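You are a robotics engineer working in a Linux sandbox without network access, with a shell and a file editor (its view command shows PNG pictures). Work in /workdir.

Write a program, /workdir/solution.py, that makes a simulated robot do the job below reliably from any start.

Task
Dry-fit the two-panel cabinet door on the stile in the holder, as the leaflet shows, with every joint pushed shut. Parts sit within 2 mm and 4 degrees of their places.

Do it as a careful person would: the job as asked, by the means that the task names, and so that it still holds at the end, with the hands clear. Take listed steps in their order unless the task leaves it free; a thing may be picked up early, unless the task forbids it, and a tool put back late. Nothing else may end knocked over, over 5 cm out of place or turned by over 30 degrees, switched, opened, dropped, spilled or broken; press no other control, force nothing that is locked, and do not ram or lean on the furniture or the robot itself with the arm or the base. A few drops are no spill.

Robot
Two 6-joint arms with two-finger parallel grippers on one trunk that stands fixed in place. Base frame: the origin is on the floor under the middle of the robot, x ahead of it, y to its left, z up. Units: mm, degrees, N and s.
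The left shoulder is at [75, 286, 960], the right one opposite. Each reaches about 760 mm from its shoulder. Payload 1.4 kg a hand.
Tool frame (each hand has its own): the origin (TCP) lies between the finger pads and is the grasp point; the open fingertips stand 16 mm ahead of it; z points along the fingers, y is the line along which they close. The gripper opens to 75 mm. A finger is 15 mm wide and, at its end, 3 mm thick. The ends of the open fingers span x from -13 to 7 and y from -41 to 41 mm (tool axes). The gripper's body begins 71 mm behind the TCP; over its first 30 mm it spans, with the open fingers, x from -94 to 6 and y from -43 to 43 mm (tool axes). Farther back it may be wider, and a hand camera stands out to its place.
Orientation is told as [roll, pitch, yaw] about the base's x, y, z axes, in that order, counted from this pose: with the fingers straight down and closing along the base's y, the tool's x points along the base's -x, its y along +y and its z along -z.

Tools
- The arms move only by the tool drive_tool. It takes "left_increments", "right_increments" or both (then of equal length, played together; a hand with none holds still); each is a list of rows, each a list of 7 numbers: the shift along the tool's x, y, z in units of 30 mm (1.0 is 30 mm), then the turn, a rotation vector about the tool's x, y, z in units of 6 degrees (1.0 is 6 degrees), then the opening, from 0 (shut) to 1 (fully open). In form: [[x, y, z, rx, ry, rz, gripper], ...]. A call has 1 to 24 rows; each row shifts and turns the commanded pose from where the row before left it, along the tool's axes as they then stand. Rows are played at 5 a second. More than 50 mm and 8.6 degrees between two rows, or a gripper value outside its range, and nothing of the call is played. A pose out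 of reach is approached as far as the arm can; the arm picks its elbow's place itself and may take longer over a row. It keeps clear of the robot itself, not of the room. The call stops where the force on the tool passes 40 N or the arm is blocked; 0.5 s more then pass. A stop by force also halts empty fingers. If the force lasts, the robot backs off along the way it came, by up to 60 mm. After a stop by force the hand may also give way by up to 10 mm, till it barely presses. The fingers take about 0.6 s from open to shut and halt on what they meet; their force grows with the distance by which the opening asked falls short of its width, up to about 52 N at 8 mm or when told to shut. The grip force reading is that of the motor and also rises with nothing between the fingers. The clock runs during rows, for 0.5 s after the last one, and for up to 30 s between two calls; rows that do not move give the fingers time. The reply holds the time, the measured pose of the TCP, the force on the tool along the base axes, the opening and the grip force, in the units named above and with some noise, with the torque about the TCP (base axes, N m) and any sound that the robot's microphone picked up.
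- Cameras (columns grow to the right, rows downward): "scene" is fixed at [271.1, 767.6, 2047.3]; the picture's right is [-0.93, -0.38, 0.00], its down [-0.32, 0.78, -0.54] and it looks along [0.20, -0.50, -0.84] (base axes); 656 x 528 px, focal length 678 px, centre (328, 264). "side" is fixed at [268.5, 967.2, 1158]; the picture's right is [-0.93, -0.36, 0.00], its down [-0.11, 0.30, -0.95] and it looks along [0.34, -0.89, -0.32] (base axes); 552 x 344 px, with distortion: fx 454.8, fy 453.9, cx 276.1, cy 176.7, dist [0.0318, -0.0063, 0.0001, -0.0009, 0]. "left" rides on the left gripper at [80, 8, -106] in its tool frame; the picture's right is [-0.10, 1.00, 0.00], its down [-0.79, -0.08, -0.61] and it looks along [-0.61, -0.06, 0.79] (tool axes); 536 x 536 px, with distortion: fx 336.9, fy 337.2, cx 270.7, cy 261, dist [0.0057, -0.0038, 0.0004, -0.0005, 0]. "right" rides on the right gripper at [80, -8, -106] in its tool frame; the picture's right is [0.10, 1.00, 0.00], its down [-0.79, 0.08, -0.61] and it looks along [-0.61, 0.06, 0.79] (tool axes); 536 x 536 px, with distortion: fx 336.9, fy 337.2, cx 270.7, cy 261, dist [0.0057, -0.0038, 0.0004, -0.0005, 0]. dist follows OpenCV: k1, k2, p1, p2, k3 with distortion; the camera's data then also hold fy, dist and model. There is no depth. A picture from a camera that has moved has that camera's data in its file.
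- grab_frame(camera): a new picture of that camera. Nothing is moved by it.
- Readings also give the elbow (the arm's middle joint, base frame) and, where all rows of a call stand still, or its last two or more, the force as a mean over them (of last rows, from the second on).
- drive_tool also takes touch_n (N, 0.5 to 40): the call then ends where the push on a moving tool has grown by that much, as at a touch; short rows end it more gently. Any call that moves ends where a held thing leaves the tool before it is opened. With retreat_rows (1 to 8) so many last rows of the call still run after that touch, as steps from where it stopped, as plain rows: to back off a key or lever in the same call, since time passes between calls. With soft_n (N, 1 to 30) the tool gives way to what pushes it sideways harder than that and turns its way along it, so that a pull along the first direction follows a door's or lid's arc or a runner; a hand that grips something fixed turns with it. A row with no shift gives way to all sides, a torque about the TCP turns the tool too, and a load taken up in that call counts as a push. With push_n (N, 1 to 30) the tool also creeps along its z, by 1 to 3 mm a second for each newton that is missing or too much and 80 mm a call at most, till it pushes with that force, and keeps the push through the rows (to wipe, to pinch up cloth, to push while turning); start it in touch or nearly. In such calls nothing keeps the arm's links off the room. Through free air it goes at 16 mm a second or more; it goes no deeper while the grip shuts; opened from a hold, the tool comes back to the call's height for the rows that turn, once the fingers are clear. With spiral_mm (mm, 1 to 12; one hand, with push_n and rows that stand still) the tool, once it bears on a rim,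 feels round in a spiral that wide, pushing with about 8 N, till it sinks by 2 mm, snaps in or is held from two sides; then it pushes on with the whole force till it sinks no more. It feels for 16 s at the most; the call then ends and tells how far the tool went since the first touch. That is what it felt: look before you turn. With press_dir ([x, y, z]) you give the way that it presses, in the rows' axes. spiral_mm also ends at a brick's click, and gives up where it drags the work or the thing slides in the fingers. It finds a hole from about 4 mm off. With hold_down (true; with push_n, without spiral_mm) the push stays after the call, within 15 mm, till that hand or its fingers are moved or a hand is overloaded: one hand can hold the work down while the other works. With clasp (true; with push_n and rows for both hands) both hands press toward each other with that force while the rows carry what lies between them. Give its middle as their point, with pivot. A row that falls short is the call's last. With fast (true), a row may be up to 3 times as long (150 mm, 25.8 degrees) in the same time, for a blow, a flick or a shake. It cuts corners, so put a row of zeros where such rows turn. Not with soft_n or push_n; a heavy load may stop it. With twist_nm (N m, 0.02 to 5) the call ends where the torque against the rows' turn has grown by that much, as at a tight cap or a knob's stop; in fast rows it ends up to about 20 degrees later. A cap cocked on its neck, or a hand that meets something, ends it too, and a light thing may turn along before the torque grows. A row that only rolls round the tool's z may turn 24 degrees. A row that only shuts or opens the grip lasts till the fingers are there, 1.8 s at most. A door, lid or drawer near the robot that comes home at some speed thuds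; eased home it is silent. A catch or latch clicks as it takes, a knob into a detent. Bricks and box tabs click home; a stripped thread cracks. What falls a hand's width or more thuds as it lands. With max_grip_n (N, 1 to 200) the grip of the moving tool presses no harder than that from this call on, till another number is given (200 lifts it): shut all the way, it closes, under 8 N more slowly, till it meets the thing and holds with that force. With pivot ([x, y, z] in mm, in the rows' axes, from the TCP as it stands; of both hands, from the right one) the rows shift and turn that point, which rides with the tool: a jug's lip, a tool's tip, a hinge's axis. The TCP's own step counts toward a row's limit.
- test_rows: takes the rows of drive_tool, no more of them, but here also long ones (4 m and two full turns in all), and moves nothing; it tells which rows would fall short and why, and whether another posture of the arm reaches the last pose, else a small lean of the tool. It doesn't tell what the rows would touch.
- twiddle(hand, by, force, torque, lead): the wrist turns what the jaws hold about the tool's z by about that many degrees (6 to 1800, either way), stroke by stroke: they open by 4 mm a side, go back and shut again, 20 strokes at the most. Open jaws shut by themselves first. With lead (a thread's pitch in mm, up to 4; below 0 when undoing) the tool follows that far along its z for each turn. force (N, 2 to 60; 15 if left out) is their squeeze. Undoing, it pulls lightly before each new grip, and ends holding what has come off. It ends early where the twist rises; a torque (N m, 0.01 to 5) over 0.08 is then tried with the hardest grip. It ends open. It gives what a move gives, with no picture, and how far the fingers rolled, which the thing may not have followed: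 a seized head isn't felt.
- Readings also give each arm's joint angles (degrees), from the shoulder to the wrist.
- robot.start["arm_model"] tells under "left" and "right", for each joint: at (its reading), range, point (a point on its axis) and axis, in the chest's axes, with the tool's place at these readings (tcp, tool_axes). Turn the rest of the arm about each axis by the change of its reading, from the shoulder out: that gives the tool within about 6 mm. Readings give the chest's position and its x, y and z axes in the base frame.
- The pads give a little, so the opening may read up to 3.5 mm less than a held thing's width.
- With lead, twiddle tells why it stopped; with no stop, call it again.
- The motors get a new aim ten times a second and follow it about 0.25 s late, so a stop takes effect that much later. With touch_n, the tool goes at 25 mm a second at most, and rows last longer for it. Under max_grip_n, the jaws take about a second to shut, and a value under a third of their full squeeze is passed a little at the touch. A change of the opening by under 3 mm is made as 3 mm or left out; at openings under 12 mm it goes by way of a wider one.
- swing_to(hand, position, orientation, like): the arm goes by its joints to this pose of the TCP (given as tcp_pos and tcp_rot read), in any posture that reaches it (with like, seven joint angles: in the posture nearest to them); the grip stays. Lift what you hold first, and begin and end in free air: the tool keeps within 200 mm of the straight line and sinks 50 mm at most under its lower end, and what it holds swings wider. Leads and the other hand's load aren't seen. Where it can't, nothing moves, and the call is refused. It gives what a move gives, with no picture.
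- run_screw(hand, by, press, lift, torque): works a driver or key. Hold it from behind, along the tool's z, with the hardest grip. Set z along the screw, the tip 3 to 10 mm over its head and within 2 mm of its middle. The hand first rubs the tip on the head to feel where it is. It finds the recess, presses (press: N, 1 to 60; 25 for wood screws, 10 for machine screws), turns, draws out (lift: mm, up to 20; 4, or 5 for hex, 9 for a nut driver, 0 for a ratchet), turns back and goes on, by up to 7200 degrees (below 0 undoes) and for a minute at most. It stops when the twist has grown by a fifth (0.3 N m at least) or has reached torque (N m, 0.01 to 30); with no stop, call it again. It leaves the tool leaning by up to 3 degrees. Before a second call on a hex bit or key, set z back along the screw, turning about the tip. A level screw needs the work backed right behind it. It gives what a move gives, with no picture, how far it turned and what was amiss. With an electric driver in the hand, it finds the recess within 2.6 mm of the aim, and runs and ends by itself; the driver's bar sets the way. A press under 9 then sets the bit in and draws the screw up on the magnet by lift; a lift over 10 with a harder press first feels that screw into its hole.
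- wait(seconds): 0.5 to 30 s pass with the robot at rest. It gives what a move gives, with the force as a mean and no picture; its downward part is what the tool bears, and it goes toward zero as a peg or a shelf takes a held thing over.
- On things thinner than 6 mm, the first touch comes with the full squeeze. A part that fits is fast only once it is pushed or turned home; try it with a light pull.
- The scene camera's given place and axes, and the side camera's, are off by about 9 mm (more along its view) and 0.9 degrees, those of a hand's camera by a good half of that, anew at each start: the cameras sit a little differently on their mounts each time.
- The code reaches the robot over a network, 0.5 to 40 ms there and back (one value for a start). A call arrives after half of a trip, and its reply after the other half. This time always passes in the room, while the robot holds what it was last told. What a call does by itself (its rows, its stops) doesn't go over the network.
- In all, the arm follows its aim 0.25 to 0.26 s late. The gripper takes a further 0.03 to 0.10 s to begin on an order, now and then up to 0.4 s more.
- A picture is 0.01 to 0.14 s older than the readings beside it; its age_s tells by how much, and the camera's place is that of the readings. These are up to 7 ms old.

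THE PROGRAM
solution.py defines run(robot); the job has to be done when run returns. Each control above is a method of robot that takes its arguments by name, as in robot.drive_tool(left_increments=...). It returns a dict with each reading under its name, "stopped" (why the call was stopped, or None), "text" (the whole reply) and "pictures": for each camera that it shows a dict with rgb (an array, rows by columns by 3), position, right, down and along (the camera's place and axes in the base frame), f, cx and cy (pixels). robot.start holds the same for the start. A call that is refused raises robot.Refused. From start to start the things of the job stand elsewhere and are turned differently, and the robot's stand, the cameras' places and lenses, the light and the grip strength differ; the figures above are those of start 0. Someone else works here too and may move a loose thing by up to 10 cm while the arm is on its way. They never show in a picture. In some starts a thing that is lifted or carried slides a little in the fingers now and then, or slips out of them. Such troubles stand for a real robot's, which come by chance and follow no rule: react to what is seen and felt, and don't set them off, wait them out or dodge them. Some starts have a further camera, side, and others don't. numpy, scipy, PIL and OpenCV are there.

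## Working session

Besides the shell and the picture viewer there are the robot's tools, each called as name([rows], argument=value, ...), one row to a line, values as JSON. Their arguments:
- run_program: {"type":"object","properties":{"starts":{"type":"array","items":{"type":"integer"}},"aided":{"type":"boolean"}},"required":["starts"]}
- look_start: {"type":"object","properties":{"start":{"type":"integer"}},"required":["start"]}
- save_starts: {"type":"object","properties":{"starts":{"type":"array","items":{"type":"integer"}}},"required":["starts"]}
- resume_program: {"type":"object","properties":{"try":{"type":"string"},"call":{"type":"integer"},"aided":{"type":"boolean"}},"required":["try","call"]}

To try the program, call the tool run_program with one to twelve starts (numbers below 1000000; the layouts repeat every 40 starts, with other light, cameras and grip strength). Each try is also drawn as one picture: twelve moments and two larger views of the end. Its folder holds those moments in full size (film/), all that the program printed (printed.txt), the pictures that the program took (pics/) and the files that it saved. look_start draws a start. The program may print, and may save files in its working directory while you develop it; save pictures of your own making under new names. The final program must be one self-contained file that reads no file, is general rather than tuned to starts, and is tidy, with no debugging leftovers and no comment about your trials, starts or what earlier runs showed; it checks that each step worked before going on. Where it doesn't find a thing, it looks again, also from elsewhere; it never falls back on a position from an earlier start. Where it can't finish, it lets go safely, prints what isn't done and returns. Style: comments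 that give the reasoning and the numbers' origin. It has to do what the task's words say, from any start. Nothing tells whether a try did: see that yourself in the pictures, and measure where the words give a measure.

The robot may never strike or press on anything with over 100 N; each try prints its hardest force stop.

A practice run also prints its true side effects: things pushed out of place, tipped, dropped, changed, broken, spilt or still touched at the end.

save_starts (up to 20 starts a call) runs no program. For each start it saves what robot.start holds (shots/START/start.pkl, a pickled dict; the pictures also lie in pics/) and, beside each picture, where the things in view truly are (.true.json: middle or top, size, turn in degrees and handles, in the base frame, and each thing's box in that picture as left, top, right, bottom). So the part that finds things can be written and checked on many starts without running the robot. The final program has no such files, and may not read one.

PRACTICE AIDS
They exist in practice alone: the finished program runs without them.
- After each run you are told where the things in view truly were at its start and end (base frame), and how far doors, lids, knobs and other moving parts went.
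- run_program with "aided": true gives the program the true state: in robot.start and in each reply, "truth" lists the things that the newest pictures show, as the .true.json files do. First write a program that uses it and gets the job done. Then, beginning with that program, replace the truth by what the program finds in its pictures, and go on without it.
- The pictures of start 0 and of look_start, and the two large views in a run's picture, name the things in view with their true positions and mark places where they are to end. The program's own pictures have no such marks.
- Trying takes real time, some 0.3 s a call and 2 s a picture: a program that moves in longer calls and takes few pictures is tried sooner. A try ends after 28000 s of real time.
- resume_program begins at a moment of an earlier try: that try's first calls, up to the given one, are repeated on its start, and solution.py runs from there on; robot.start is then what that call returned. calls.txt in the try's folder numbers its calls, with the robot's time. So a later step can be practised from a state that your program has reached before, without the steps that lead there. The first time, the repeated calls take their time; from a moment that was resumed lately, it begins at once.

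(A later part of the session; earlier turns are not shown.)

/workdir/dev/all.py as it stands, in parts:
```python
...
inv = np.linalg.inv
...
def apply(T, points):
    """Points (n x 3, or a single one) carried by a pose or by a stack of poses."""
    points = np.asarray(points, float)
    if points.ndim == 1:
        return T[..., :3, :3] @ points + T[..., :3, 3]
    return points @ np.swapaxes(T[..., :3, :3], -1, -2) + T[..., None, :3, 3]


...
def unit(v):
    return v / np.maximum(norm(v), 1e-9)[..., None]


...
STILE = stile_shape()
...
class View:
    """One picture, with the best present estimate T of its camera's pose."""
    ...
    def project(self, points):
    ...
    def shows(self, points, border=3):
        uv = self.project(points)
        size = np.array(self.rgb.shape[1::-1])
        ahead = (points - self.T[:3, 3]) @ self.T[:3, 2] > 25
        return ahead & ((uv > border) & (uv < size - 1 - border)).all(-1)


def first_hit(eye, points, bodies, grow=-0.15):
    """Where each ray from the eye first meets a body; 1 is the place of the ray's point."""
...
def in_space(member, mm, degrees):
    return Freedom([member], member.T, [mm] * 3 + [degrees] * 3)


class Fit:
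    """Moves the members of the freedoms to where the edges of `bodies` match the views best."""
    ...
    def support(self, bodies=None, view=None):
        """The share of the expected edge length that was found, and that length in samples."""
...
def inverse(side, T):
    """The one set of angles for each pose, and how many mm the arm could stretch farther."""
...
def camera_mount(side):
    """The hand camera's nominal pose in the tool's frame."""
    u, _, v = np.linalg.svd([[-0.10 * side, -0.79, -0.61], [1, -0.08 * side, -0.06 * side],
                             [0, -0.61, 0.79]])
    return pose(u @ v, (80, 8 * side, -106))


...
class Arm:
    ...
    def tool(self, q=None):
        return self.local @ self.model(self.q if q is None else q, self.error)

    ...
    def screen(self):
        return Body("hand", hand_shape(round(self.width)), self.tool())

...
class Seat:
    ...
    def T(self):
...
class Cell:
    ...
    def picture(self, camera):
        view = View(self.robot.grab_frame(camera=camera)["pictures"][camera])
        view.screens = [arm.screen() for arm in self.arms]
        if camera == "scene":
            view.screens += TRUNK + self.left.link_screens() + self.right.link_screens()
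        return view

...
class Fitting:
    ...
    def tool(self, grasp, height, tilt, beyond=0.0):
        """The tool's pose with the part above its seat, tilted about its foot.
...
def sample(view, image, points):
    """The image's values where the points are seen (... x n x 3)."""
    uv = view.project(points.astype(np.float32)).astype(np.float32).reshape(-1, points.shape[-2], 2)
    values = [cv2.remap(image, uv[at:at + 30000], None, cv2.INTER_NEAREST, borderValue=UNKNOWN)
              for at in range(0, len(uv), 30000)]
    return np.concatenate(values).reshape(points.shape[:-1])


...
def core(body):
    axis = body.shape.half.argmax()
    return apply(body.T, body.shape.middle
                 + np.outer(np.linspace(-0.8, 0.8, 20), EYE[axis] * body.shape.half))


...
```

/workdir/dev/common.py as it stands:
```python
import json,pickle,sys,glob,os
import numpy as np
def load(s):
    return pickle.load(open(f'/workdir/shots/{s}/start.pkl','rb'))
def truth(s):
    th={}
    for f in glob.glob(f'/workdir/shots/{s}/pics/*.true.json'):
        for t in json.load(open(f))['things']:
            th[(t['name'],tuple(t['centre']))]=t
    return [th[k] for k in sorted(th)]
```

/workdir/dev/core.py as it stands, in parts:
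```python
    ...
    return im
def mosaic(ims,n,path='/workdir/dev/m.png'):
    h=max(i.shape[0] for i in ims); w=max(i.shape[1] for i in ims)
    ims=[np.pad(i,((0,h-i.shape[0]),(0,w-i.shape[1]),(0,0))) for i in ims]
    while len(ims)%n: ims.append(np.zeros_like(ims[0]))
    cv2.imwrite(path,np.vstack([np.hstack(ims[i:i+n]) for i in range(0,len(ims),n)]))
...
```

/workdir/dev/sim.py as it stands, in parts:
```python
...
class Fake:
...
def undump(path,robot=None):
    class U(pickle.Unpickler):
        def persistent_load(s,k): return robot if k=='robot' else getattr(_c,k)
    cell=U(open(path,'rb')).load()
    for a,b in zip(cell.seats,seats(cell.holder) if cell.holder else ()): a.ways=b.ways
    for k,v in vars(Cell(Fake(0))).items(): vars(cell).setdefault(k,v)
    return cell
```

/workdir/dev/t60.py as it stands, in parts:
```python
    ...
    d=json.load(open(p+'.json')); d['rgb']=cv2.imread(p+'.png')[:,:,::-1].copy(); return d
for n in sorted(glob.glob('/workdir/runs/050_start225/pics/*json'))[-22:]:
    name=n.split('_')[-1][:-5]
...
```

```bash
cd /workdir; for s in 1012 1013 1022 1024; do echo "--- $s"; a=$(./trc $s | grep -m1 "===== upper stile" | tr -d '[' | cut -d] -f1); ./trc $s | awk -F'[][]' -v a=$a '$2>=a' | grep "] down\|] entered\|] plan\|] rubbed\|SETBACK\|] push\|]  *seen\|] seated\|joggle\|] press" | cut -c1-150; done
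```

```text
--- 1012
[760] seated upper right tenon [0.3 0.2 1.3 0.3 0.3 1.2] [-0.] []
[766] plan 2.8 right [-57.2 -10.6 -0. -89.4 -11.8 11.8] {'lean': 0, 'slant': 0, 'spare': 20, 'cost': 0.0} (np.float64(-0.0), 17)
[777] plan 1.8 right [-57.4 -10.1 -0.1 -89.3 -11.8 11.7] None (np.float64(-0.0), 17)
[798] down [-0.2 -0.4 24.6 -0.3 0.1 20.7] [-1. -0.6 0.3]
[799] rubbed [-1.4 -2.1 19. -1.4 0.6 20.6] [-0.7 -1.2 2.2]
[801] entered [-0.7 -1.1 20. -0.7 -0.1 21.9] [-0.7 -1.2 2.2] [-0.1 -0.4 -0.5]
[831] down [-1. -1.1 25.8 -1.1 -0.1 21.5] [-1. -1.5 1.6]
[833] rubbed [-1. -1.2 19.7 -1. 0.2 21.5] [-1.7 -0.5 2.4]
[835] entered [0.3 0.1 21.2 0.3 0.8 22.] [-1.7 -0.5 2.4] [-0.1 -0.4 -0.3]
[852] down [-1.1 1.8 24.9 -1.1 2. 21.5] [-0.6 -0.3 0.7]
[853] rubbed [-1.5 -0.4 20.4 -1.5 2.7 21.5] [-2.2 -1.5 2.5]
[855] entered [-0.9 0.2 21.8 -0.9 1.9 22.3] [-2.2 -1.5 2.5] [-0.2 -0.4 -0.5]
[880] down [-1.2 -1.9 27.7 -1.2 -0.9 21.7] [-1.8 -0.8 0.8]
[882] rubbed [-2. -1.8 19.8 -2. -0.5 21.6] [0.1 -0.4 2.]
[884] entered [-1.1 -1.6 21.2 -1.1 -0.8 22.1] [0.1 -0.4 2.] [-0.1 -0.4 -0.6]
[894] down [1.2 0.5 26.3 1.2 0.9 21.5] [-0.6 -0.2 1.8]
[895] rubbed [-0.1 -0.5 19.8 -0.1 0.8 21.4] [-1.1 -0.8 1.9]
[897] entered [0.9 0.3 21.1 0.9 0.5 22.1] [-1.1 -0.8 1.9] [-0.1 -0.3 -0.3]
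[911] down [-1.8 1.7 28.9 -1.9 0.7 21.4] [-1. -1.1 0.1]
[912] rubbed [-2.1 0.4 19.9 -2.1 1.4 21.3] [-1.5 -1.8 2.7]
[914] entered [-1.8 0.4 21.1 -1.8 0.3 22.] [-1.5 -1.8 2.7] [-0. -0.3 -0.4]
[915] SETBACK the stile does not go in
[926] plan 1.7 right [57.7 -11.2 0.2 12.2 121.6 121.2] None (np.float64(-0.0), 17)
[946] down [-0.6 0.8 14.9 -0.6 1. 14.2] [-1.7 -1. -0.4]
[948] entered [-0.3 0.5 15. -0.3 -0.4 14.4] [-1.7 -1. -0.4] [-0.5 -0.5 -0.6]
[953] seated upper stile [0.4 0. 0.7 0.3 -0.7 11.6] [-0.1 -0.2 -0.1] []
[953] joggle left 0.6 [-72.1 0. -15. 90. 0. 155.9] {'lean': 10, 'slant': 0, 'spare': 25.0, 'cost': 0.16000000000000003}
[971] seated upper stile [0.2 -0.8 0.7 0.1 -0. 9.8] [-0.2 0.1 0.1] []
[971] joggle left 0.6 [-72.1 0. -15. 90. 0. 155.9] {'lean': 10, 'slant': 0, 'spare': 25.0, 'cost': 0.16000000000000003}
[987] seated upper stile [0.2 -0.6 0.8 0.1 -0.1 9.7] [-0. 0. 0.1] []
[987] joggle left 0.6 [-72.1 0. -15. 90. 0. 155.9] {'lean': 10, 'slant': 0, 'spare': 25.0, 'cost': 0.16000000000000003}
[1003] seated upper stile [0.2 -0.8 0.8 0.1 -0.1 9.9] [0. 0.1 0.2] []
[1018] press right 157.5 18 give 5.1 pitch 30 sunk 4.3 [-0.2 0. 12.8 -0.4 0.1 0.3] [-0.8 1.9 2.3] [-0.9 -0.9 -1.]
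[1021] seated upper stile [1.2 -0.2 0.9 1.1 -0.3 11.6] [0. -0.1 -0.1] []
[1021] joggle left 0.6 [-72.1 0. -15. 90. 0. 155.9] {'lean': 10, 'slant': 0, 'spare': 25.0, 'cost': 0.16000000000000003}
[1040] seated upper stile [-0.3 -1.1 0.6 -0.3 -0. 0.5] [-0.1 0. 0.1] []
[1042] seated upper stile [-0.2 -1. 0.4 -0.2 0. 0.4] [-0.1 0. 0.] []
[1044] seated upper stile [-0.1 -1. 0.3 -0.1 -0. 0.2] [-0.1 0.1 0.1] []
--- 1013
[965] seated upper right tenon [0.2 -0. 0.1 0.2 0. 0.] [-0.4] []
[971] plan 2.5 left [-60. -11. -0. -90. -0. -0.] {'lean': 0, 'slant': 0, 'spare': 20, 'cost': 0.0} (np.float64(-0.0), 14)
[984] plan 1.6 left [-58.6 -9.6 0. -90. -0. -0.1] None (np.float64(-0.0), 17)
[1016] down [-0.4 0.3 19.2 -0.4 -0.4 19.9] [-2.7 2. 2.4]
[1018] rubbed [-1.2 -0.9 21.8 -1.2 0.2 17.4] [0. -1. 0.9]
[1020] entered [-0.4 0.8 22.1 -0.4 -0.3 18.] [0. -1. 0.9] [0.2 -0.1 0.1]
[1054] down [-0.2 -0.4 19.3 -0.2 -0.1 18.9] [-1.3 -0.1 0.3]
[1056] rubbed [-1.2 -0.6 22.4 -1.2 -0.3 15.6] [1.6 -1. -1.3]
[1058] entered [-0.2 1.1 23.1 -0.3 0.6 16.] [1.6 -1. -1.3] [1. 0.9 1.]
[1069] down [0.8 1. 19.3 0.8 1.3 19.8] [-1.1 1.9 0.6]
[1071] rubbed [-0.4 2. 22. -0.5 1.5 16.2] [0.9 -0.9 -0.8]
[1073] entered [-0.2 2.1 22.7 -0.2 0.4 16.4] [0.9 -0.9 -0.8] [0.8 0.3 0.4]
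[1091] down [-0.2 -1.4 19.3 -0.2 -1.9 20.1] [-1. 1.1 1.6]
[1093] rubbed [-2. -1.4 20.7 -2. 0.2 18.2] [1.2 -1. -0.2]
[1095] entered [-0.6 -1.7 21.3 -0.6 -1.2 19.3] [1.2 -1. -0.2] [0.1 0.2 -0.1]
[1120] down [0. -0.5 19. 0. -0.2 19.3] [0.1 -0.1 0.1]
[1122] rubbed [-0.1 -0.6 21.5 -0.1 0.2 16.1] [1.2 -0.9 -0.7]
[1124] entered [0.8 0.9 22.3 0.8 0.2 16.9] [1.2 -0.9 -0.7] [0.9 0.5 0.4]
[1157] down [-2.1 0.9 19.9 -2.1 1.4 18.2] [1.9 -3.6 -4.3]
[1159] rubbed [-2.7 -0.7 20.2 -3. -0.5 6.2] [1.6 -2.2 -2.]
[1161] entered [-1.3 2.1 20.3 -1.6 -0.1 6.3] [1.6 -2.2 -2.] [0.1 0.4 -0.3]
[1162] SETBACK the stile does not go in
[1173] plan 1.6 left [-59. -10.4 -0.1 -90.2 0.4 -0.5] None (np.float64(-0.0), 17)
[1181] down [0.9 -0.2 19. 0.9 -0.4 20.2] [-1.4 1.5 1.3]
[1183] rubbed [-0.2 -0.3 21.7 -0.2 0.5 17.2] [0.9 -2.3 -0.9]
[1185] entered [-0.3 -0.6 21.8 -0.3 0.6 17.3] [0.9 -2.3 -0.9] [0.1 0.2 -0.2]
[1198] down [0.3 -0.4 18.8 0.3 -0.7 20.1] [-0.1 -0.1 -1.4]
[1200] rubbed [-1.4 -0.6 14. -1.4 -1. 8.7] [1.5 -1.2 -2.1]
[1202] entered [-0.8 0.2 14.1 -0.9 0.2 8.9] [1.5 -1.2 -2.1] [0.1 0.2 0.]
[1207] seated upper stile [-0.1 0.1 1.7 -0.1 0.4 -0.2] [-0.2 -0.3 -0.4] []
[1229] press left -157.5 18 give 4.4 pitch 24 sunk 0.2 [0. 0. -0.1 0. 0. 1.3] [0.8 0.7 1.9] [-0.3 -0.2 -0.2]
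[1232] seated upper stile [-0.8 0.1 -0.1 -0.8 -0.5 1.1] [-0.1 -0.1 -0.] []
[1246] press right 157.5 18 give 5.9 pitch 36 sunk 0.5 [-0. 0. 1.2 -0. 0. 0.3] [3.9 0.7 2.5] [-0.4 -0.3 -0.6]
[1249] seated upper stile [-0.1 0.4 0.5 -0.1 -0.1 0.6] [-0.2 -0.2 -0.3] []
[1251] seated upper stile [-0.1 0.3 0.5 -0.1 -0.2 0.6] [-0.2 -0.2 -0.3] []
[1253] seated upper stile [-0.1 0.3 0.6 -0.1 -0.2 0.7] [-0.3 -0.2 -0.3] []
--- 1022
[1372] seated upper right tenon [-0.1 -0. -0.7 -0.1 -0.1 -0.7] [0.1] []
[1377] plan 2.6 right [62.8 -10.6 0. -89.4 -11.8 11.8] {'lean': 0, 'slant': 0, 'spare': 20, 'cost': 0.0} (np.float64(-0.0), 14)
[1390] plan 1.5 right [61.2 -10.3 0. -89.2 -11.7 11.9] None (np.float64(-0.0), 14)
[1397] SETBACK the stile has its groove on the other side
[1406] plan 2.6 right [-63.7 -11. 0.1 15.9 119.8 118.6] None None
[1422] plan 0.4 left [72.1 -0.1 -14.6 -0.1 -59. -0.3] None (np.float64(-0.0), 0)
[1455] down [0.4 1.1 20.7 0.4 0.5 20.7] [1.2 0. -0.4]
[1457] rubbed [-2.1 1.4 19.1 -2.1 4.8 17.2] [1.5 0. 0.3]
[1459] entered [-3.4 9.2 19.2 -3.6 -3.3 19.1] [1.5 0. 0.3] [-0.7 -0.6 -0.2]
[1491] down [0.4 2.1 18.7 0.4 1.7 19.2] [-2.9 1.1 -0.5]
[1493] rubbed [0.6 2.2 15.8 0.6 0.7 18.9] [-1.4 -0.3 -0.2]
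[1495] entered [1.8 -0.5 15.5 1.7 7. 18.] [-1.4 -0.3 -0.2] [-0.6 -0.4 0.9]
[1504] down [0.7 2.6 20.1 0.7 1.4 21.1] [1.2 0.2 -0.1]
[1506] rubbed [-1. 3.7 19.1 -1. 5.2 18.3] [2.3 -1.6 1.4]
[1508] entered [0.4 3.6 19. 0.4 6.4 17.8] [2.3 -1.6 1.4] [-0.3 -0.7 -0.3]
[1544] down [0.6 -0.3 19.3 0.6 -0.6 20.4] [1.5 -0.8 -0.2]
[1546] rubbed [0.7 0.2 16.4 0.7 0.7 17.5] [3.2 -1.1 -0.1]
[1548] entered [2.8 -1.3 16.3 2.8 0.8 18.] [3.2 -1.1 -0.1] [-1. -0.8 -0.2]
[1580] down [1.8 0.7 18.9 1.8 0.7 19.] [1.2 0.2 0.5]
[1582] rubbed [-0.5 1.3 10.5 -0.5 3.5 5.8] [1.4 -0.6 0.9]
[1584] entered [0.1 0.9 10.7 0.1 -0.7 4.9] [1.4 -0.6 0.9] [-1.5 -1.4 -1.3]
[1586] push 16 [0.3 1.5 1.2 0.2 -0.9 -5.2] [-1.5 1.1 0.] give 6.6
[1588] seen [0. 1. -1.5 0. 0.6 -0.5] [-0.9 0.2 0.7 0.4 1.2 -0.4] [-1.6 -1.4 -1.]
[1594] seated upper stile [0.3 1.2 -1.1 0.3 1.1 -0.2] [-0.4 -0.6 -0.4] []
[1596] seated upper stile [0.2 1.4 -1.5 0.2 0.7 -0.5] [-0.3 -0.4 -0.3] []
[1598] seated upper stile [0.2 1.3 -1.6 0.2 0.7 -0.6] [-0.3 -0.4 -0.3] []
--- 1024
[834] seated upper right tenon [0.2 0. -0. 0.2 0. -0.3] [-0.1] []
[840] plan 2.5 left [-60. 11. 0. -0. -127.3 127.3] {'lean': 0, 'slant': 0, 'spare': 20, 'cost': 0.0} (np.float64(-0.0), 14)
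[850] plan 1.7 left [-60.8 8.4 -0.1 -0.4 -127.2 127.2] None (np.float64(-0.0), 17)
[861] down [0.5 1.1 19.3 0.5 0.2 20.8] [0.3 0.2 0.]
[863] rubbed [-0.3 0. 18.9 -0.3 0.9 12.5] [2.1 -2.1 -1.2]
[865] entered [0.5 0.1 19.1 0.4 0.5 12.6] [2.1 -2.1 -1.2] [0.2 0.1 0.1]
[873] down [0.6 0.1 19.3 0.6 -0.1 19.7] [-0.9 0.8 0.4]
[874] rubbed [1.2 -0.3 19.2 1.1 -0.1 11.7] [3.2 -1.9 0.8]
[876] entered [0.5 -0.4 19. 0.4 0.6 11.9] [3.2 -1.9 0.8] [-0. 0.1 -0.1]
[888] down [0.7 0.9 18.3 0.7 2.1 19.6] [-1.9 -0.5 0.1]
[890] rubbed [0.1 0.8 12.2 0.1 1.5 19.8] [0.3 -1.3 -0.5]
[892] entered [-0.8 -0.6 11.8 -0.9 2. 20.7] [0.3 -1.3 -0.5] [-0.3 -0.4 -0.1]
[907] down [-0.1 -1.4 18.9 -0.1 -1.6 19.9] [-0.4 0.4 -0.4]
[909] rubbed [-0.8 -1.4 18.9 -0.9 0.1 13.3] [1.5 -1.3 -0.3]
[911] entered [0.6 -1.5 19.1 0.6 0.5 13.5] [1.5 -1.3 -0.3] [-0.1 0.3 -0.1]
[940] down [2.4 0. 18.6 2.4 0.6 18.9] [-1.8 0.9 0.]
[942] rubbed [1. -0. 18.4 0.9 1.6 12.] [1.7 -0.6 -0.9]
[944] entered [1.1 0.4 18.7 1.1 0.2 12.2] [1.7 -0.6 -0.9] [-0.2 -0.1 -0.1]
[962] down [-1.4 0.4 16.3 -1.4 0.4 16.4] [0. 0.9 -0.8]
[964] rubbed [-2. -0.5 12.5 -2. -0.5 10.5] [1.4 -1.8 -1.2]
[966] entered [0. -0. 12. 0. 0.2 10.5] [1.4 -1.8 -1.2] [0.3 0.5 0.6]
[971] seated upper stile [-0.4 0. 0.5 -0.4 -0.1 0.2] [-0.2 -0. -0.2] []
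[973] seated upper stile [-0.1 -0.1 0.6 -0.1 -0.1 0.2] [-0.3 -0.1 -0.3] []
[975] seated upper stile [-0. -0.2 0.7 -0. -0.1 0.2] [-0.3 -0.1 -0.3] []
```

```bash
cd /workdir; for s in 1003 1008 1015; do echo "--- $s"; a=$(./trc $s | grep -m1 "===== upper stile" | tr -d '[' | cut -d] -f1); ./trc $s | awk -F'[][]' -v a=$a '$2>=a' | grep "] down\|] entered\|] plan\|] rubbed\|SETBACK\|] push\|]  *seen\|] seated\|joggle\|] press\|raised\|let down\|pinched" | cut -c1-150; done
```

```text
--- 1003
[697] seated upper right tenon [0.1 -0. -0.8 0.1 -0. -0.8] [-0.5] []
[701] plan 2.0 left [-34.8 -10.6 -0. 15.7 119.3 119.3] {'lean': 0, 'slant': 0, 'spare': 20, 'cost': 0.0} None
[713] plan 1.5 left [-34.3 -9.9 -0.1 15.6 119.3 119.3] None None
[725] plan 0.4 right [6.5 -0.1 -20.5 47.2 -0. -173.6] None (np.float64(-0.0), 0)
[730] SETBACK the stile has its groove on the other side
[739] plan 2.3 right [-5.4 -0.1 19.8 -173.7 0.3 -46.5] None None
[758] plan 0.2 left [-71.1 0. -15.1 -90.4 -0.2 -155.5] None (np.float64(-0.0), 0)
[784] down [-0.4 0.8 19.1 -0.4 0.4 19.5] [1.3 0.3 2.5]
[785] rubbed [-1.4 1.7 19.1 -1.4 4. 19.6] [1.7 -0.8 0.6]
[787] entered [0. 1. 19.4 -0. 4.4 19.2] [1.7 -0.8 0.6] [-0.9 -0.8 -0.4]
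[802] down [0.8 1.9 19.2 0.8 1.5 21.6] [2.8 -0.1 -0.7]
[804] rubbed [0.1 1.8 18.5 0.1 1.9 20.7] [2. -0.7 0.4]
[806] entered [0.6 0.6 20.1 0.5 3.7 17.9] [2. -0.7 0.4] [-0.4 -0.5 -0.3]
[819] down [0.8 3.1 19.6 0.8 3.4 20.7] [3.7 0.4 1.5]
[820] rubbed [-0.4 1.3 19.1 -0.4 3.1 19.3] [5.6 -2. 1.6]
[822] entered [0.3 -1.7 19.7 0.2 6.7 18.1] [5.6 -2. 1.6] [-0.7 -1. -0.]
[845] down [-0.3 -0.6 17.7 -0.3 -0.4 18.2] [1.7 -0.2 -0.9]
[846] rubbed [0.6 -0.5 15.5 0.6 -1.3 17.8] [1.8 -0.6 0.3]
[848] entered [0.5 1.7 15.8 0.4 -3.8 20.6] [1.8 -0.6 0.3] [-0.3 -0.2 0.2]
[885] down [1.6 -0.1 17.1 1.5 -1. 18.9] [-2.9 0.1 -2.9]
[887] rubbed [-0. -0.3 11.4 -0.1 0.6 6.8] [1.7 -1. -2.]
[889] entered [0.9 -0.4 10.8 0.8 -0.2 6.1] [1.7 -1. -2.] [-0.5 -0.7 -0.7]
[891] push 16 [1.4 1.2 4.6 1.4 2. 2.5] [-2.2 1.6 -1.5] give 6.0
[893] seen [1. -0.5 -0.1 0.8 1.3 11.1] [-1. -0. 1.2 0. 2.2 0.1] [-1.5 -1.9 -1.9]
[898] seated upper stile [0.5 -0.2 0.2 0.3 -1.5 12.] [-0.2 -0.6 -0.5] []
[898] joggle right 0.2 [7. 0. -20.1 0. -30. 0.] {'lean': 10, 'slant': 0, 'spare': 25.0, 'cost': 0.16000000000000003}
[906] pinched 21.9
[907] raised [6.2 6.9 5.2 -1.6 1.2 1.] []
[909] let down [-1.9 3.8 -4.1 -0.5 -0.1 0.7] []
[914] seated upper stile [0.5 -0.1 0.6 0.3 -0.4 11.2] [-0.1 -0.1 -0.2] []
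[914] joggle right 0.2 [7. 0. -20.1 0. -30. 0.] {'lean': 10, 'slant': 0, 'spare': 25.0, 'cost': 0.16000000000000003}
[923] pinched 21.5
[924] raised [5.6 7.3 3.2 -1.4 1.1 0.8] []
[926] let down [-2.3 3.9 -3.5 -0.5 -0.2 0.6] []
[931] seated upper stile [0.5 -0.2 0.9 0.3 -0.7 11.3] [-0.1 -0.1 -0.2] []
[931] joggle right 0.2 [7. 0. -20.1 0. -30. 0.] {'lean': 10, 'slant': 0, 'spare': 25.0, 'cost': 0.16000000000000003}
[939] pinched 21.2
[940] raised [6. 7.9 3.8 -1.8 1.1 0.9] []
[942] let down [-1.4 5.5 -3.8 -0.7 0.1 0.7] []
[947] seated upper stile [0.5 -0.2 0.7 0.3 -0.5 11.1] [-0. -0.1 -0.1] []
[965] press right 157.5 18 give 3.3 pitch 18 sunk 6.9 [-0.2 0. 12.8 -0.4 0.2 0.4] [-1. 1. 1.9] [-0.5 -0.6 -1.]
[968] seated upper stile [0.8 0.1 5.7 0.8 -0.4 6.6] [0.1 -0.4 -0.7] []
[968] joggle right 0.2 [7. 0. -20.1 0. -30. 0.] {'lean': 10, 'slant': 0, 'spare': 25.0, 'cost': 0.16000000000000003}
[976] pinched 22.2
[977] raised [5.6 8.7 4.6 -1.7 0.5 1.6] []
[979] let down [-0.9 5.2 -3.6 -0.8 -0.1 1.2] []
[984] seated upper stile [-0. -2.7 7. -0. -3.7 6.2] [0.2 -0.3 -0.2] []
[984] joggle right 0.2 [7. 0. -20.1 0. -30. 0.] {'lean': 10, 'slant': 0, 'spare': 25.0, 'cost': 0.16000000000000003}
[997] pinched 22.1
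[998] raised [5.4 7. 4.2 -1.4 0.7 0.9] []
[1000] let down [-2.5 2.6 -5.8 0.1 -0.3 0.6] []
[1005] seated upper stile [-0. -0.7 6.8 -0. -1.2 6.2] [-0. -0.2 -0.2] []
[1005] joggle right 0.2 [7. 0. -20.1 0. -30. 0.] {'lean': 10, 'slant': 0, 'spare': 25.0, 'cost': 0.16000000000000003}
[1017] pinched 21.0
[1018] raised [4.4 7.7 4.4 -1.8 0.5 1.] []
[1020] let down [-2.3 4.3 -4.8 -0.7 -0.4 0.9] []
[1025] seated upper stile [0. -0.8 6.9 0. -1.2 6.7] [0. -0.2 -0.1] []
[1042] press left -157.5 18 give 4.5 pitch 24 sunk 5.5 [0.7 0.3 0.3 0.2 -0. 18.9] [1.4 0.7 1.8] [-1.6 -1.2 -1.2]
[1047] press left -157.5 27 give 4.6 pitch 24 sunk 0.0 [0.7 0.2 0.2 0.2 -0. 18.8] [1.4 1. 1.8] [-1.5 -1.1 -1.]
[1051] press left -157.5 35 give 4.5 pitch 24 sunk 0.6 [0.7 0.2 -0.4 0.2 -0. 18.8] [5.3 0.3 2.] [-0.1 -0.1 0.]
[1054] seated upper stile [0.8 -0.2 -0.1 0.2 -0.2 19.4] [-0.3 -0.4 -0.3] []
[1054] joggle right 0.2 [7. 0. -20.1 0. -30. 0.] {'lean': 10, 'slant': 0, 'spare': 25.0, 'cost': 0.16000000000000003}
[1064] pinched 21.2
[1065] raised [5.4 5.8 3.4 -1.2 0.9 0.6] []
[1067] let down [-1.4 2.9 -3.7 -0.4 -0.1 0.6] []
[1072] seated upper stile [-0. -0.7 0.8 -0. -0.8 0.7] [-0.1 -0.3 -0.2] []
[1074] seated upper stile [-0. -0.7 0.8 -0. -0.7 0.6] [-0.1 -0.3 -0.2] []
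[1076] seated upper stile [-0. -0.7 0.9 -0. -0.7 0.7] [-0.1 -0.3 -0.2] []
--- 1008
[725] seated upper right tenon [0.2 -0.1 0.9 0.2 -0.1 0.8] [-0.5] []
[730] plan 2.6 left [-60. 11. 0. -0. -127.3 127.3] {'lean': 0, 'slant': 0, 'spare': 20, 'cost': 0.0} (np.float64(-0.0), 17)
[741] plan 1.6 left [-60. 11.2 0.2 -0.6 -127.2 127.1] None (np.float64(-0.0), 17)
[763] down [0.5 -0.4 17.6 0.5 0.2 18.6] [-1. 1.7 -0.3]
[765] rubbed [0.2 -0. 12.2 0.1 0.6 9.1] [2. -2.6 -0.8]
[767] entered [0.4 0.7 11.7 0.3 0.8 8.5] [2. -2.6 -0.8] [0.4 -0. -0.4]
[772] seated upper stile [0.3 0.4 6.9 0.3 -1.2 7.2] [0.1 -0.7 -0.9] []
[772] joggle left 0.6 [-72.1 0. -15. 90. 0. 155.9] {'lean': 10, 'slant': 0, 'spare': 25.0, 'cost': 0.16000000000000003}
[785] pinched 21.4
[786] raised [1. -5. 2. 1. 0.2 -1.4] []
[788] let down [-8.1 -2. -2.2 0.7 -1.1 -0.3] []
[793] seated upper stile [0.3 0.3 7.7 0.3 1.8 4.5] [-0.2 0.7 0.1] []
[793] joggle right 0.5 [7. 0. -20.1 46.6 -0. -173.9] {'lean': 10, 'slant': 0, 'spare': 25.0, 'cost': 0.16000000000000003}
[802] pinched 20.0
[803] raised [-5.4 -6.6 5.7 2.1 -1.2 1.4] []
[805] let down [1.2 -3.1 -2.4 1.3 -0.1 1.] []
[810] seated upper stile [-0.1 0.8 7.4 -0.2 -1. 0.1] [0.6 -0.1 -0.2] []
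[810] joggle right 0.5 [3.6 0. -21.5 23.5 -0. -178.5] {'lean': 10, 'slant': 0, 'spare': 25.0, 'cost': 0.16000000000000003}
[819] pinched 21.2
[820] raised [-3.3 -5.9 5.5 1.7 -0.7 0.8] []
[822] let down [0.2 -3.1 -5.6 0.6 -0. 0.4] []
[827] seated upper stile [-0. -0.7 7.1 -0.1 -1. 0.5] [0.1 -0.1 -0.1] []
[842] press left -157.5 18 give 5.5 pitch 30 sunk 0.0 [-0.1 0.1 6.6 -0.2 0.4 -0.4] [2.1 -1.3 2.] [-2.6 -2.7 -2.4]
[847] press left -157.5 27 give 5.4 pitch 30 sunk 4.4 [1.6 0.1 -0.7 -0.1 -0. 34.4] [2.9 -0.1 2.6] [-0.9 -1.2 1.5]
[851] press left -157.5 35 give 5.3 pitch 30 sunk 7.3 [1.6 0.6 -0.1 -0.1 -0.2 34.4] [14. -0.8 -4.8] [3.1 2.3 2.7]
[855] seated upper stile [0.2 -2.6 0.6 -1.5 -1.5 34.8] [4.3 2.2 4.6] []
[858] seated upper stile [0. -3.1 1.2 -1.6 -1.1 35.4] [4.2 2. 5.3] []
[862] seated upper stile [0. 0.2 0.5 -1.7 0. 35.7] [-0.6 -0.3 0.4] []
[862] SETBACK the upper stile has not gone into its seat
[868] plan 4.2 left [60. 11. -0. -0. 127.3 -127.3] {'lean': 0, 'slant': 0, 'spare': 20, 'cost': 0.0} (np.float64(-0.0), 14)
[878] plan 1.4 left [60.8 11.5 -0. 0.7 -127. 127.1] None (np.float64(-0.0), 14)
[907] down [0.8 -1.4 18.5 0.8 -0.5 20.7] [0.8 -2. -1.3]
[909] rubbed [0.6 -0.2 14.1 0.6 -0.7 10.3] [0.9 -2.4 -0.9]
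[911] entered [0.7 -2. 15. 0.7 -0.8 9.3] [0.9 -2.4 -0.9] [-0.9 -1.2 -0.9]
[913] push 16 [2.5 -2.6 17.2 2.4 -2.1 7.7] [-0.9 3.5 0.2] give 7.6
[915] seen [0.8 -2. 17.3 0.7 -0.6 7.9] [-0.4 -0. -0.1 -0.1 0. 0.] [-0.9 -1.3 -1.2]
[920] seated upper stile [0.2 -1.3 4.2 0.2 -0.4 2.] [-0.3 -0.3 -0.5] []
[920] joggle right 0.5 [7. 0. -20.1 46.6 -0. -173.9] {'lean': 10, 'slant': 0, 'spare': 25.0, 'cost': 0.16000000000000003}
[934] pinched 21.4
[935] raised [-3.9 -6.2 3.6 1.9 -0.9 1.1] []
[937] let down [2.7 -2.1 -5.4 0.6 -0. 0.8] []
[942] seated upper stile [-0.1 -0.5 0.7 -0.1 -0.8 0.5] [0.1 -0.1 -0.2] []
[944] seated upper stile [-0. -0.5 0.5 -0. -0.8 0.3] [0. -0.1 -0.2] []
[946] seated upper stile [-0. -0.5 0.2 -0. -0.8 -0.] [0. -0.1 -0.3] []
--- 1015
[857] seated upper right tenon [-0. -0. -0.3 -0. 0.1 -0.4] [-0.1] []
[863] plan 2.6 right [-60. 11. 0. 90. -0. -0.] {'lean': 0, 'slant': 0, 'spare': 20, 'cost': 0.0} (np.float64(-0.0), 17)
[874] plan 1.7 right [-59.8 9.7 -0.1 90. -0.1 -0.3] None (np.float64(-0.0), 17)
[902] down [0.4 -0.4 18.7 0.4 -0.5 18.] [0.3 0.1 -1.7]
[904] rubbed [0.8 -2. 9.7 0.7 -0.7 13.2] [-1.4 -0.6 0.3]
[906] entered [0.2 -0.3 10.3 0.2 0.4 13.3] [-1.4 -0.6 0.3] [0.2 -0.5 -0.1]
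[911] seated upper stile [0.3 -0.2 0.5 0.2 -0.9 11.2] [-0.2 -0.6 -0.2] []
[911] joggle left 1.0 [-72.1 0. -15. 90. 0. 155.9] {'lean': 10, 'slant': 0, 'spare': 25.0, 'cost': 0.16000000000000003}
[924] pinched 21.1
[925] raised [5.6 -3.3 1.2 0.9 0.1 -1.5] []
[927] let down [-5.2 0.3 -4.3 0.3 -0.9 -0.3] []
[932] seated upper stile [-0.2 4.4 0.5 -0.2 4.8 0.9] [0.9 2.4 0.9] []
[935] seated upper stile [-0. -0.8 -0.6 -0. 0. 0.3] [-0.6 -0.2 -0.3] []
[937] seated upper stile [0. -0.6 -0.8 0. 0.4 0.] [-0.8 -0.4 -0.4] []
[939] seated upper stile [0. -0.7 -0.9 0. 0.2 -0.1] [-0.8 -0.6 -0.5] []
```

```bash
cd /workdir; cat > dev/t61.py <<'E'
from sim import *
import core,glob,json,sys,re
core.say=lambda *a: None
def pic(p):
    d=json.load(open(p+'.json')); d['rgb']=cv2.imread(p+'.png')[:,:,::-1].copy(); return d
out=[];ims=[]
for run in sorted(glob.glob('/workdir/runs/053_*')+glob.glob('/workdir/runs/049_*')):
    st=sorted(glob.glob(run+'/state*.pkl'))[0]; n=int(st[-8:-4])
    cell=undump(st,Fake(0))
    wrong=any(s in run for s in('1003','1012','1018','1022'))
    flat=[b for b in cell.bodies if b.shape is STILE and abs(b.T[2,1])>.9]
    grabs=sum('grab_frame' in l for l in open(run+'/calls.txt').readlines()[:n+1])
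    for f in sorted(glob.glob(run+'/pics/*json'))[:grabs+6]:
        name=f.split('_')[-1][:-5]
        if name not in('left','right'): continue
        arm=getattr(cell,name); v=View(pic(f[:-5]))
        q,_=inverse(arm.side,v.T@inv(camera_mount(arm.side))); arm.local=np.eye(4); arm.q=q; arm.width=75
        v.T=arm.tool(q)@arm.mount; v.screens=[arm.screen()]
        for part in flat:
            half=STILE.half; eye=apply(inv(part.T),v.T[:3,3]); side=np.sign(eye[2])
            xs=np.linspace(-172,172,173)
            strips=apply(part.T,np.outer(xs,X)+side*Z*half+np.outer((-6.8,6.8,-2,0,2),Y)[:,None])
            if v.shows(strips[3]).mean()<.5 or abs(eye[2])<80: continue
            T0=v.T; fit=Fit([v],[part],cell.bodies,[in_space(v,3,1)],20); sh,ln=fit.support()
            if sh>.85 and ln>100:
                a,b=v.project(strips[:2]); wide=np.abs((unit(np.gradient(a,axis=0))*(b-a)[:,::-1])@(1,-1))
                seen=wide>6
                for s in strips[:2]: seen&=v.shows(s)&(first_hit(v.T[:3,3],s,cell.bodies)>1)&(first_hit(v.T[:3,3],s,v.screens,2)>1)
                if seen.sum()>40:
                    L=sample(v,cv2.GaussianBlur(v.channels[...,0].astype(np.float32),(0,0),.6),strips[:,seen])
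                    rim=cv2.blur(L[:2].mean(0)[None],(15,1))[0]
                    r=L[2:].mean(0)/rim; r2=(L[2:]/np.median(L[2:]/rim,1)[:,None]/rim).min(0)
                    med=np.median(L,1)
                    print(run[-9:],f[-14:-5],'grooved' if (side>0)!=wrong else 'plain  ','n',seen.sum(),'w %.0f'%np.median(wide[seen]),'light %3.0f'%med[:2].mean(),'old %.2f'%(med[2:].min()/med[:2].mean()),'min',np.sort(r/np.median(r))[:3].round(2),np.sort(r2)[:3].round(2))
                    ims.append(cv2.resize(sample(v,v.rgb[...,1].astype(np.float32),apply(part.T,np.outer(np.linspace(-180,180,360),X)+side*Z*half+np.outer(np.linspace(-12,12,24),Y)[:,None])),None,fx=2,fy=1.5))
                    ims[-1]=np.clip(ims[-1]*150/med[:2].mean(),0,255).astype(np.uint8); cv2.putText(ims[-1],run[-4:]+f[-14:-9],(0,12),0,.4,255)
            v.T=T0
h=(len(ims)+1)//2; ims+=[0*ims[0]]*(2*h-len(ims))
cv2.imwrite('/workdir/dev/m.png',np.hstack([np.vstack(ims[:h]),np.vstack(ims[h:])]))
E
cd dev; time python3 t61.py
```

```text
_start161 /068_left grooved n 173 w 13 light  79 old 0.59 min [0.6 0.6 0.7] [0.5 0.5 0.6]
_start166 059_right grooved n 173 w 13 light  65 old 0.65 min [0.7 0.8 0.8] [0.6 0.6 0.6]
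_start167 058_right grooved n 173 w 13 light  69 old 0.54 min [0.7 0.7 0.7] [0.6 0.6 0.6]
_start167 /067_left plain   n 73 w 7 light  75 old 0.94 min [0.9 1.  1. ] [0.9 0.9 0.9]
_start170 049_right plain   n 132 w 9 light  75 old 0.99 min [0.9 0.9 0.9] [0.9 0.9 0.9]
_start170 051_right plain   n 44 w 7 light  77 old 0.95 min [1. 1. 1.] [0.9 0.9 0.9]
_start170 /068_left grooved n 173 w 13 light 110 old 0.58 min [0.8 0.8 0.8] [0.6 0.6 0.6]
_start171 /026_left plain   n 64 w 7 light  72 old 0.91 min [0.9 0.9 0.9] [0.9 0.9 0.9]
_start171 070_right grooved n 173 w 13 light  88 old 0.64 min [0.6 0.7 0.7] [0.5 0.5 0.5]
_start174 /000_left grooved n 122 w 7 light 141 old 0.71 min [0.8 0.9 0.9] [0.8 0.8 0.8]
_start174 061_right grooved n 173 w 13 light  85 old 0.57 min [0.8 0.8 0.8] [0.5 0.5 0.5]
_start174 /068_left grooved n 91 w 9 light 106 old 0.69 min [0.5 0.6 0.7] [0.3 0.4 0.4]
_start177 048_right plain   n 173 w 10 light  72 old 1.00 min [0.9 0.9 0.9] [0.9 0.9 0.9]
_start177 055_right grooved n 173 w 13 light 107 old 0.58 min [0.7 0.7 0.8] [0.4 0.5 0.6]
_start181 /018_left plain   n 173 w 11 light  68 old 1.00 min [0.9 0.9 0.9] [0.9 0.9 0.9]
_start181 059_right grooved n 68 w 12 light  97 old 0.57 min [0.8 0.8 0.8] [0.6 0.6 0.6]
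_start185 /061_left grooved n 173 w 13 light 112 old 0.66 min [0.7 0.8 0.8] [0.6 0.6 0.7]
_start188 /017_left plain   n 103 w 11 light 119 old 1.01 min [0.8 0.8 0.8] [0.8 0.8 0.8]
_start188 /020_left plain   n 116 w 9 light 125 old 0.98 min [0.9 0.9 0.9] [0.9 0.9 0.9]
_start188 /020_left plain   n 124 w 8 light  80 old 0.91 min [0.9 0.9 0.9] [0.8 0.8 0.9]
_start188 /022_left plain   n 110 w 10 light 124 old 1.00 min [0.9 0.9 0.9] [0.9 0.9 0.9]
_start188 /026_left plain   n 89 w 10 light 124 old 1.00 min [0.9 0.9 0.9] [0.9 0.9 0.9]
_start188 /028_left plain   n 136 w 11 light 126 old 1.01 min [1. 1. 1.] [0.9 0.9 0.9]
_start188 040_right plain   n 62 w 11 light 117 old 0.98 min [0.9 0.9 0.9] [0.9 0.9 0.9]
_start188 042_right plain   n 124 w 11 light 104 old 1.01 min [0.9 0.9 0.9] [0.9 0.9 0.9]
_start188 052_right plain   n 115 w 9 light 105 old 0.98 min [0.8 0.9 0.9] [0.8 0.8 0.8]
_start188 060_right plain   n 132 w 12 light 102 old 1.01 min [0.9 0.9 0.9] [0.9 0.9 0.9]
_start188 /067_left plain   n 102 w 8 light 121 old 0.96 min [0.9 0.9 0.9] [0.9 0.9 0.9]
_start188 /067_left grooved n 173 w 13 light 101 old 0.53 min [0.8 0.8 0.8] [0.7 0.7 0.7]
_start192 /022_left plain   n 51 w 7 light  41 old 0.85 min [0.9 0.9 0.9] [0.9 0.9 0.9]
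_start192 055_right grooved n 67 w 19 light  96 old 0.52 min [0.9 0.9 0.9] [0.8 0.9 0.9]
_start192 063_right grooved n 173 w 16 light  98 old 0.62 min [0.7 0.8 0.8] [0.5 0.5 0.6]
_start192 /072_left grooved n 172 w 19 light  80 old 0.57 min [0.6 0.6 0.7] [0.5 0.5 0.5]
_start192 081_right grooved n 173 w 13 light 106 old 0.58 min [0.6 0.7 0.8] [0.6 0.6 0.6]
_start197 069_right grooved n 173 w 13 light  89 old 0.53 min [0.8 0.8 0.8] [0.7 0.7 0.7]
_start197 072_right grooved n 157 w 19 light  83 old 0.51 min [0.8 0.8 0.8] [0.6 0.6 0.6]
start1004 047_right plain   n 102 w 9 light  65 old 1.00 min [0.9 0.9 0.9] [0.8 0.8 0.8]
start1004 /068_left grooved n 173 w 13 light  69 old 0.49 min [0.7 0.7 0.7] [0.5 0.5 0.6]
start1008 /025_left plain   n 68 w 7 light  56 old 0.97 min [0.9 0.9 0.9] [0.9 0.9 0.9]
start1008 /028_left plain   n 120 w 10 light  61 old 0.98 min [0.7 0.8 0.8] [0.7 0.7 0.7]
start1008 049_right plain   n 130 w 8 light  58 old 1.00 min [0.9 0.9 0.9] [0.9 0.9 0.9]
start1008 /066_left grooved n 173 w 13 light  63 old 0.41 min [0.6 0.6 0.6] [0.5 0.5 0.6]
start1009 /022_left plain   n 87 w 10 light  67 old 0.99 min [0.9 0.9 0.9] [0.9 0.9 0.9]
start1009 045_right plain   n 99 w 9 light  62 old 0.99 min [0.9 0.9 0.9] [0.8 0.9 0.9]
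start1009 058_right grooved n 173 w 13 light  82 old 0.50 min [0.7 0.8 0.8] [0.7 0.8 0.8]
start1012 063_right grooved n 173 w 8 light  88 old 0.97 min [0.6 0.7 0.7] [0.5 0.5 0.6]
start1013 /019_left plain   n 58 w 7 light  64 old 0.89 min [0.9 0.9 0.9] [0.9 0.9 0.9]
start1013 052_right plain   n 76 w 7 light  59 old 0.98 min [0.9 0.9 0.9] [0.9 0.9 0.9]
start1013 054_right plain   n 63 w 8 light  53 old 0.94 min [0.9 0.9 1. ] [0.9 0.9 0.9]
start1013 /073_left grooved n 173 w 13 light  65 old 0.54 min [0.7 0.7 0.7] [0.6 0.7 0.7]
start1015 058_right grooved n 173 w 13 light  84 old 0.54 min [0.8 0.8 0.8] [0.7 0.7 0.7]
start1018 /075_left grooved n 166 w 7 light  99 old 0.99 min [0.6 0.7 0.7] [0.6 0.6 0.7]
start1019 /018_left plain   n 128 w 13 light  51 old 1.03 min [0.9 0.9 0.9] [0.9 0.9 0.9]
start1019 /061_left grooved n 173 w 13 light  76 old 0.62 min [0.6 0.6 0.7] [0.4 0.5 0.5]
start1020 /019_left plain   n 147 w 9 light  68 old 0.92 min [0.9 0.9 0.9] [0.8 0.9 0.9]
start1020 071_right grooved n 173 w 13 light  69 old 0.58 min [0.5 0.6 0.6] [0.4 0.4 0.4]
start1022 /069_left grooved n 173 w 8 light  78 old 0.92 min [0.6 0.6 0.7] [0.4 0.4 0.5]
start1022 076_right grooved n 167 w 8 light  67 old 0.86 min [0.7 0.8 0.8] [0.6 0.6 0.7]
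start1024 069_right grooved n 173 w 13 light 102 old 0.63 min [0.6 0.7 0.7] [0.5 0.5 0.6]
real	0m32.033s
user	0m36.639s
sys	0m0.946s
```

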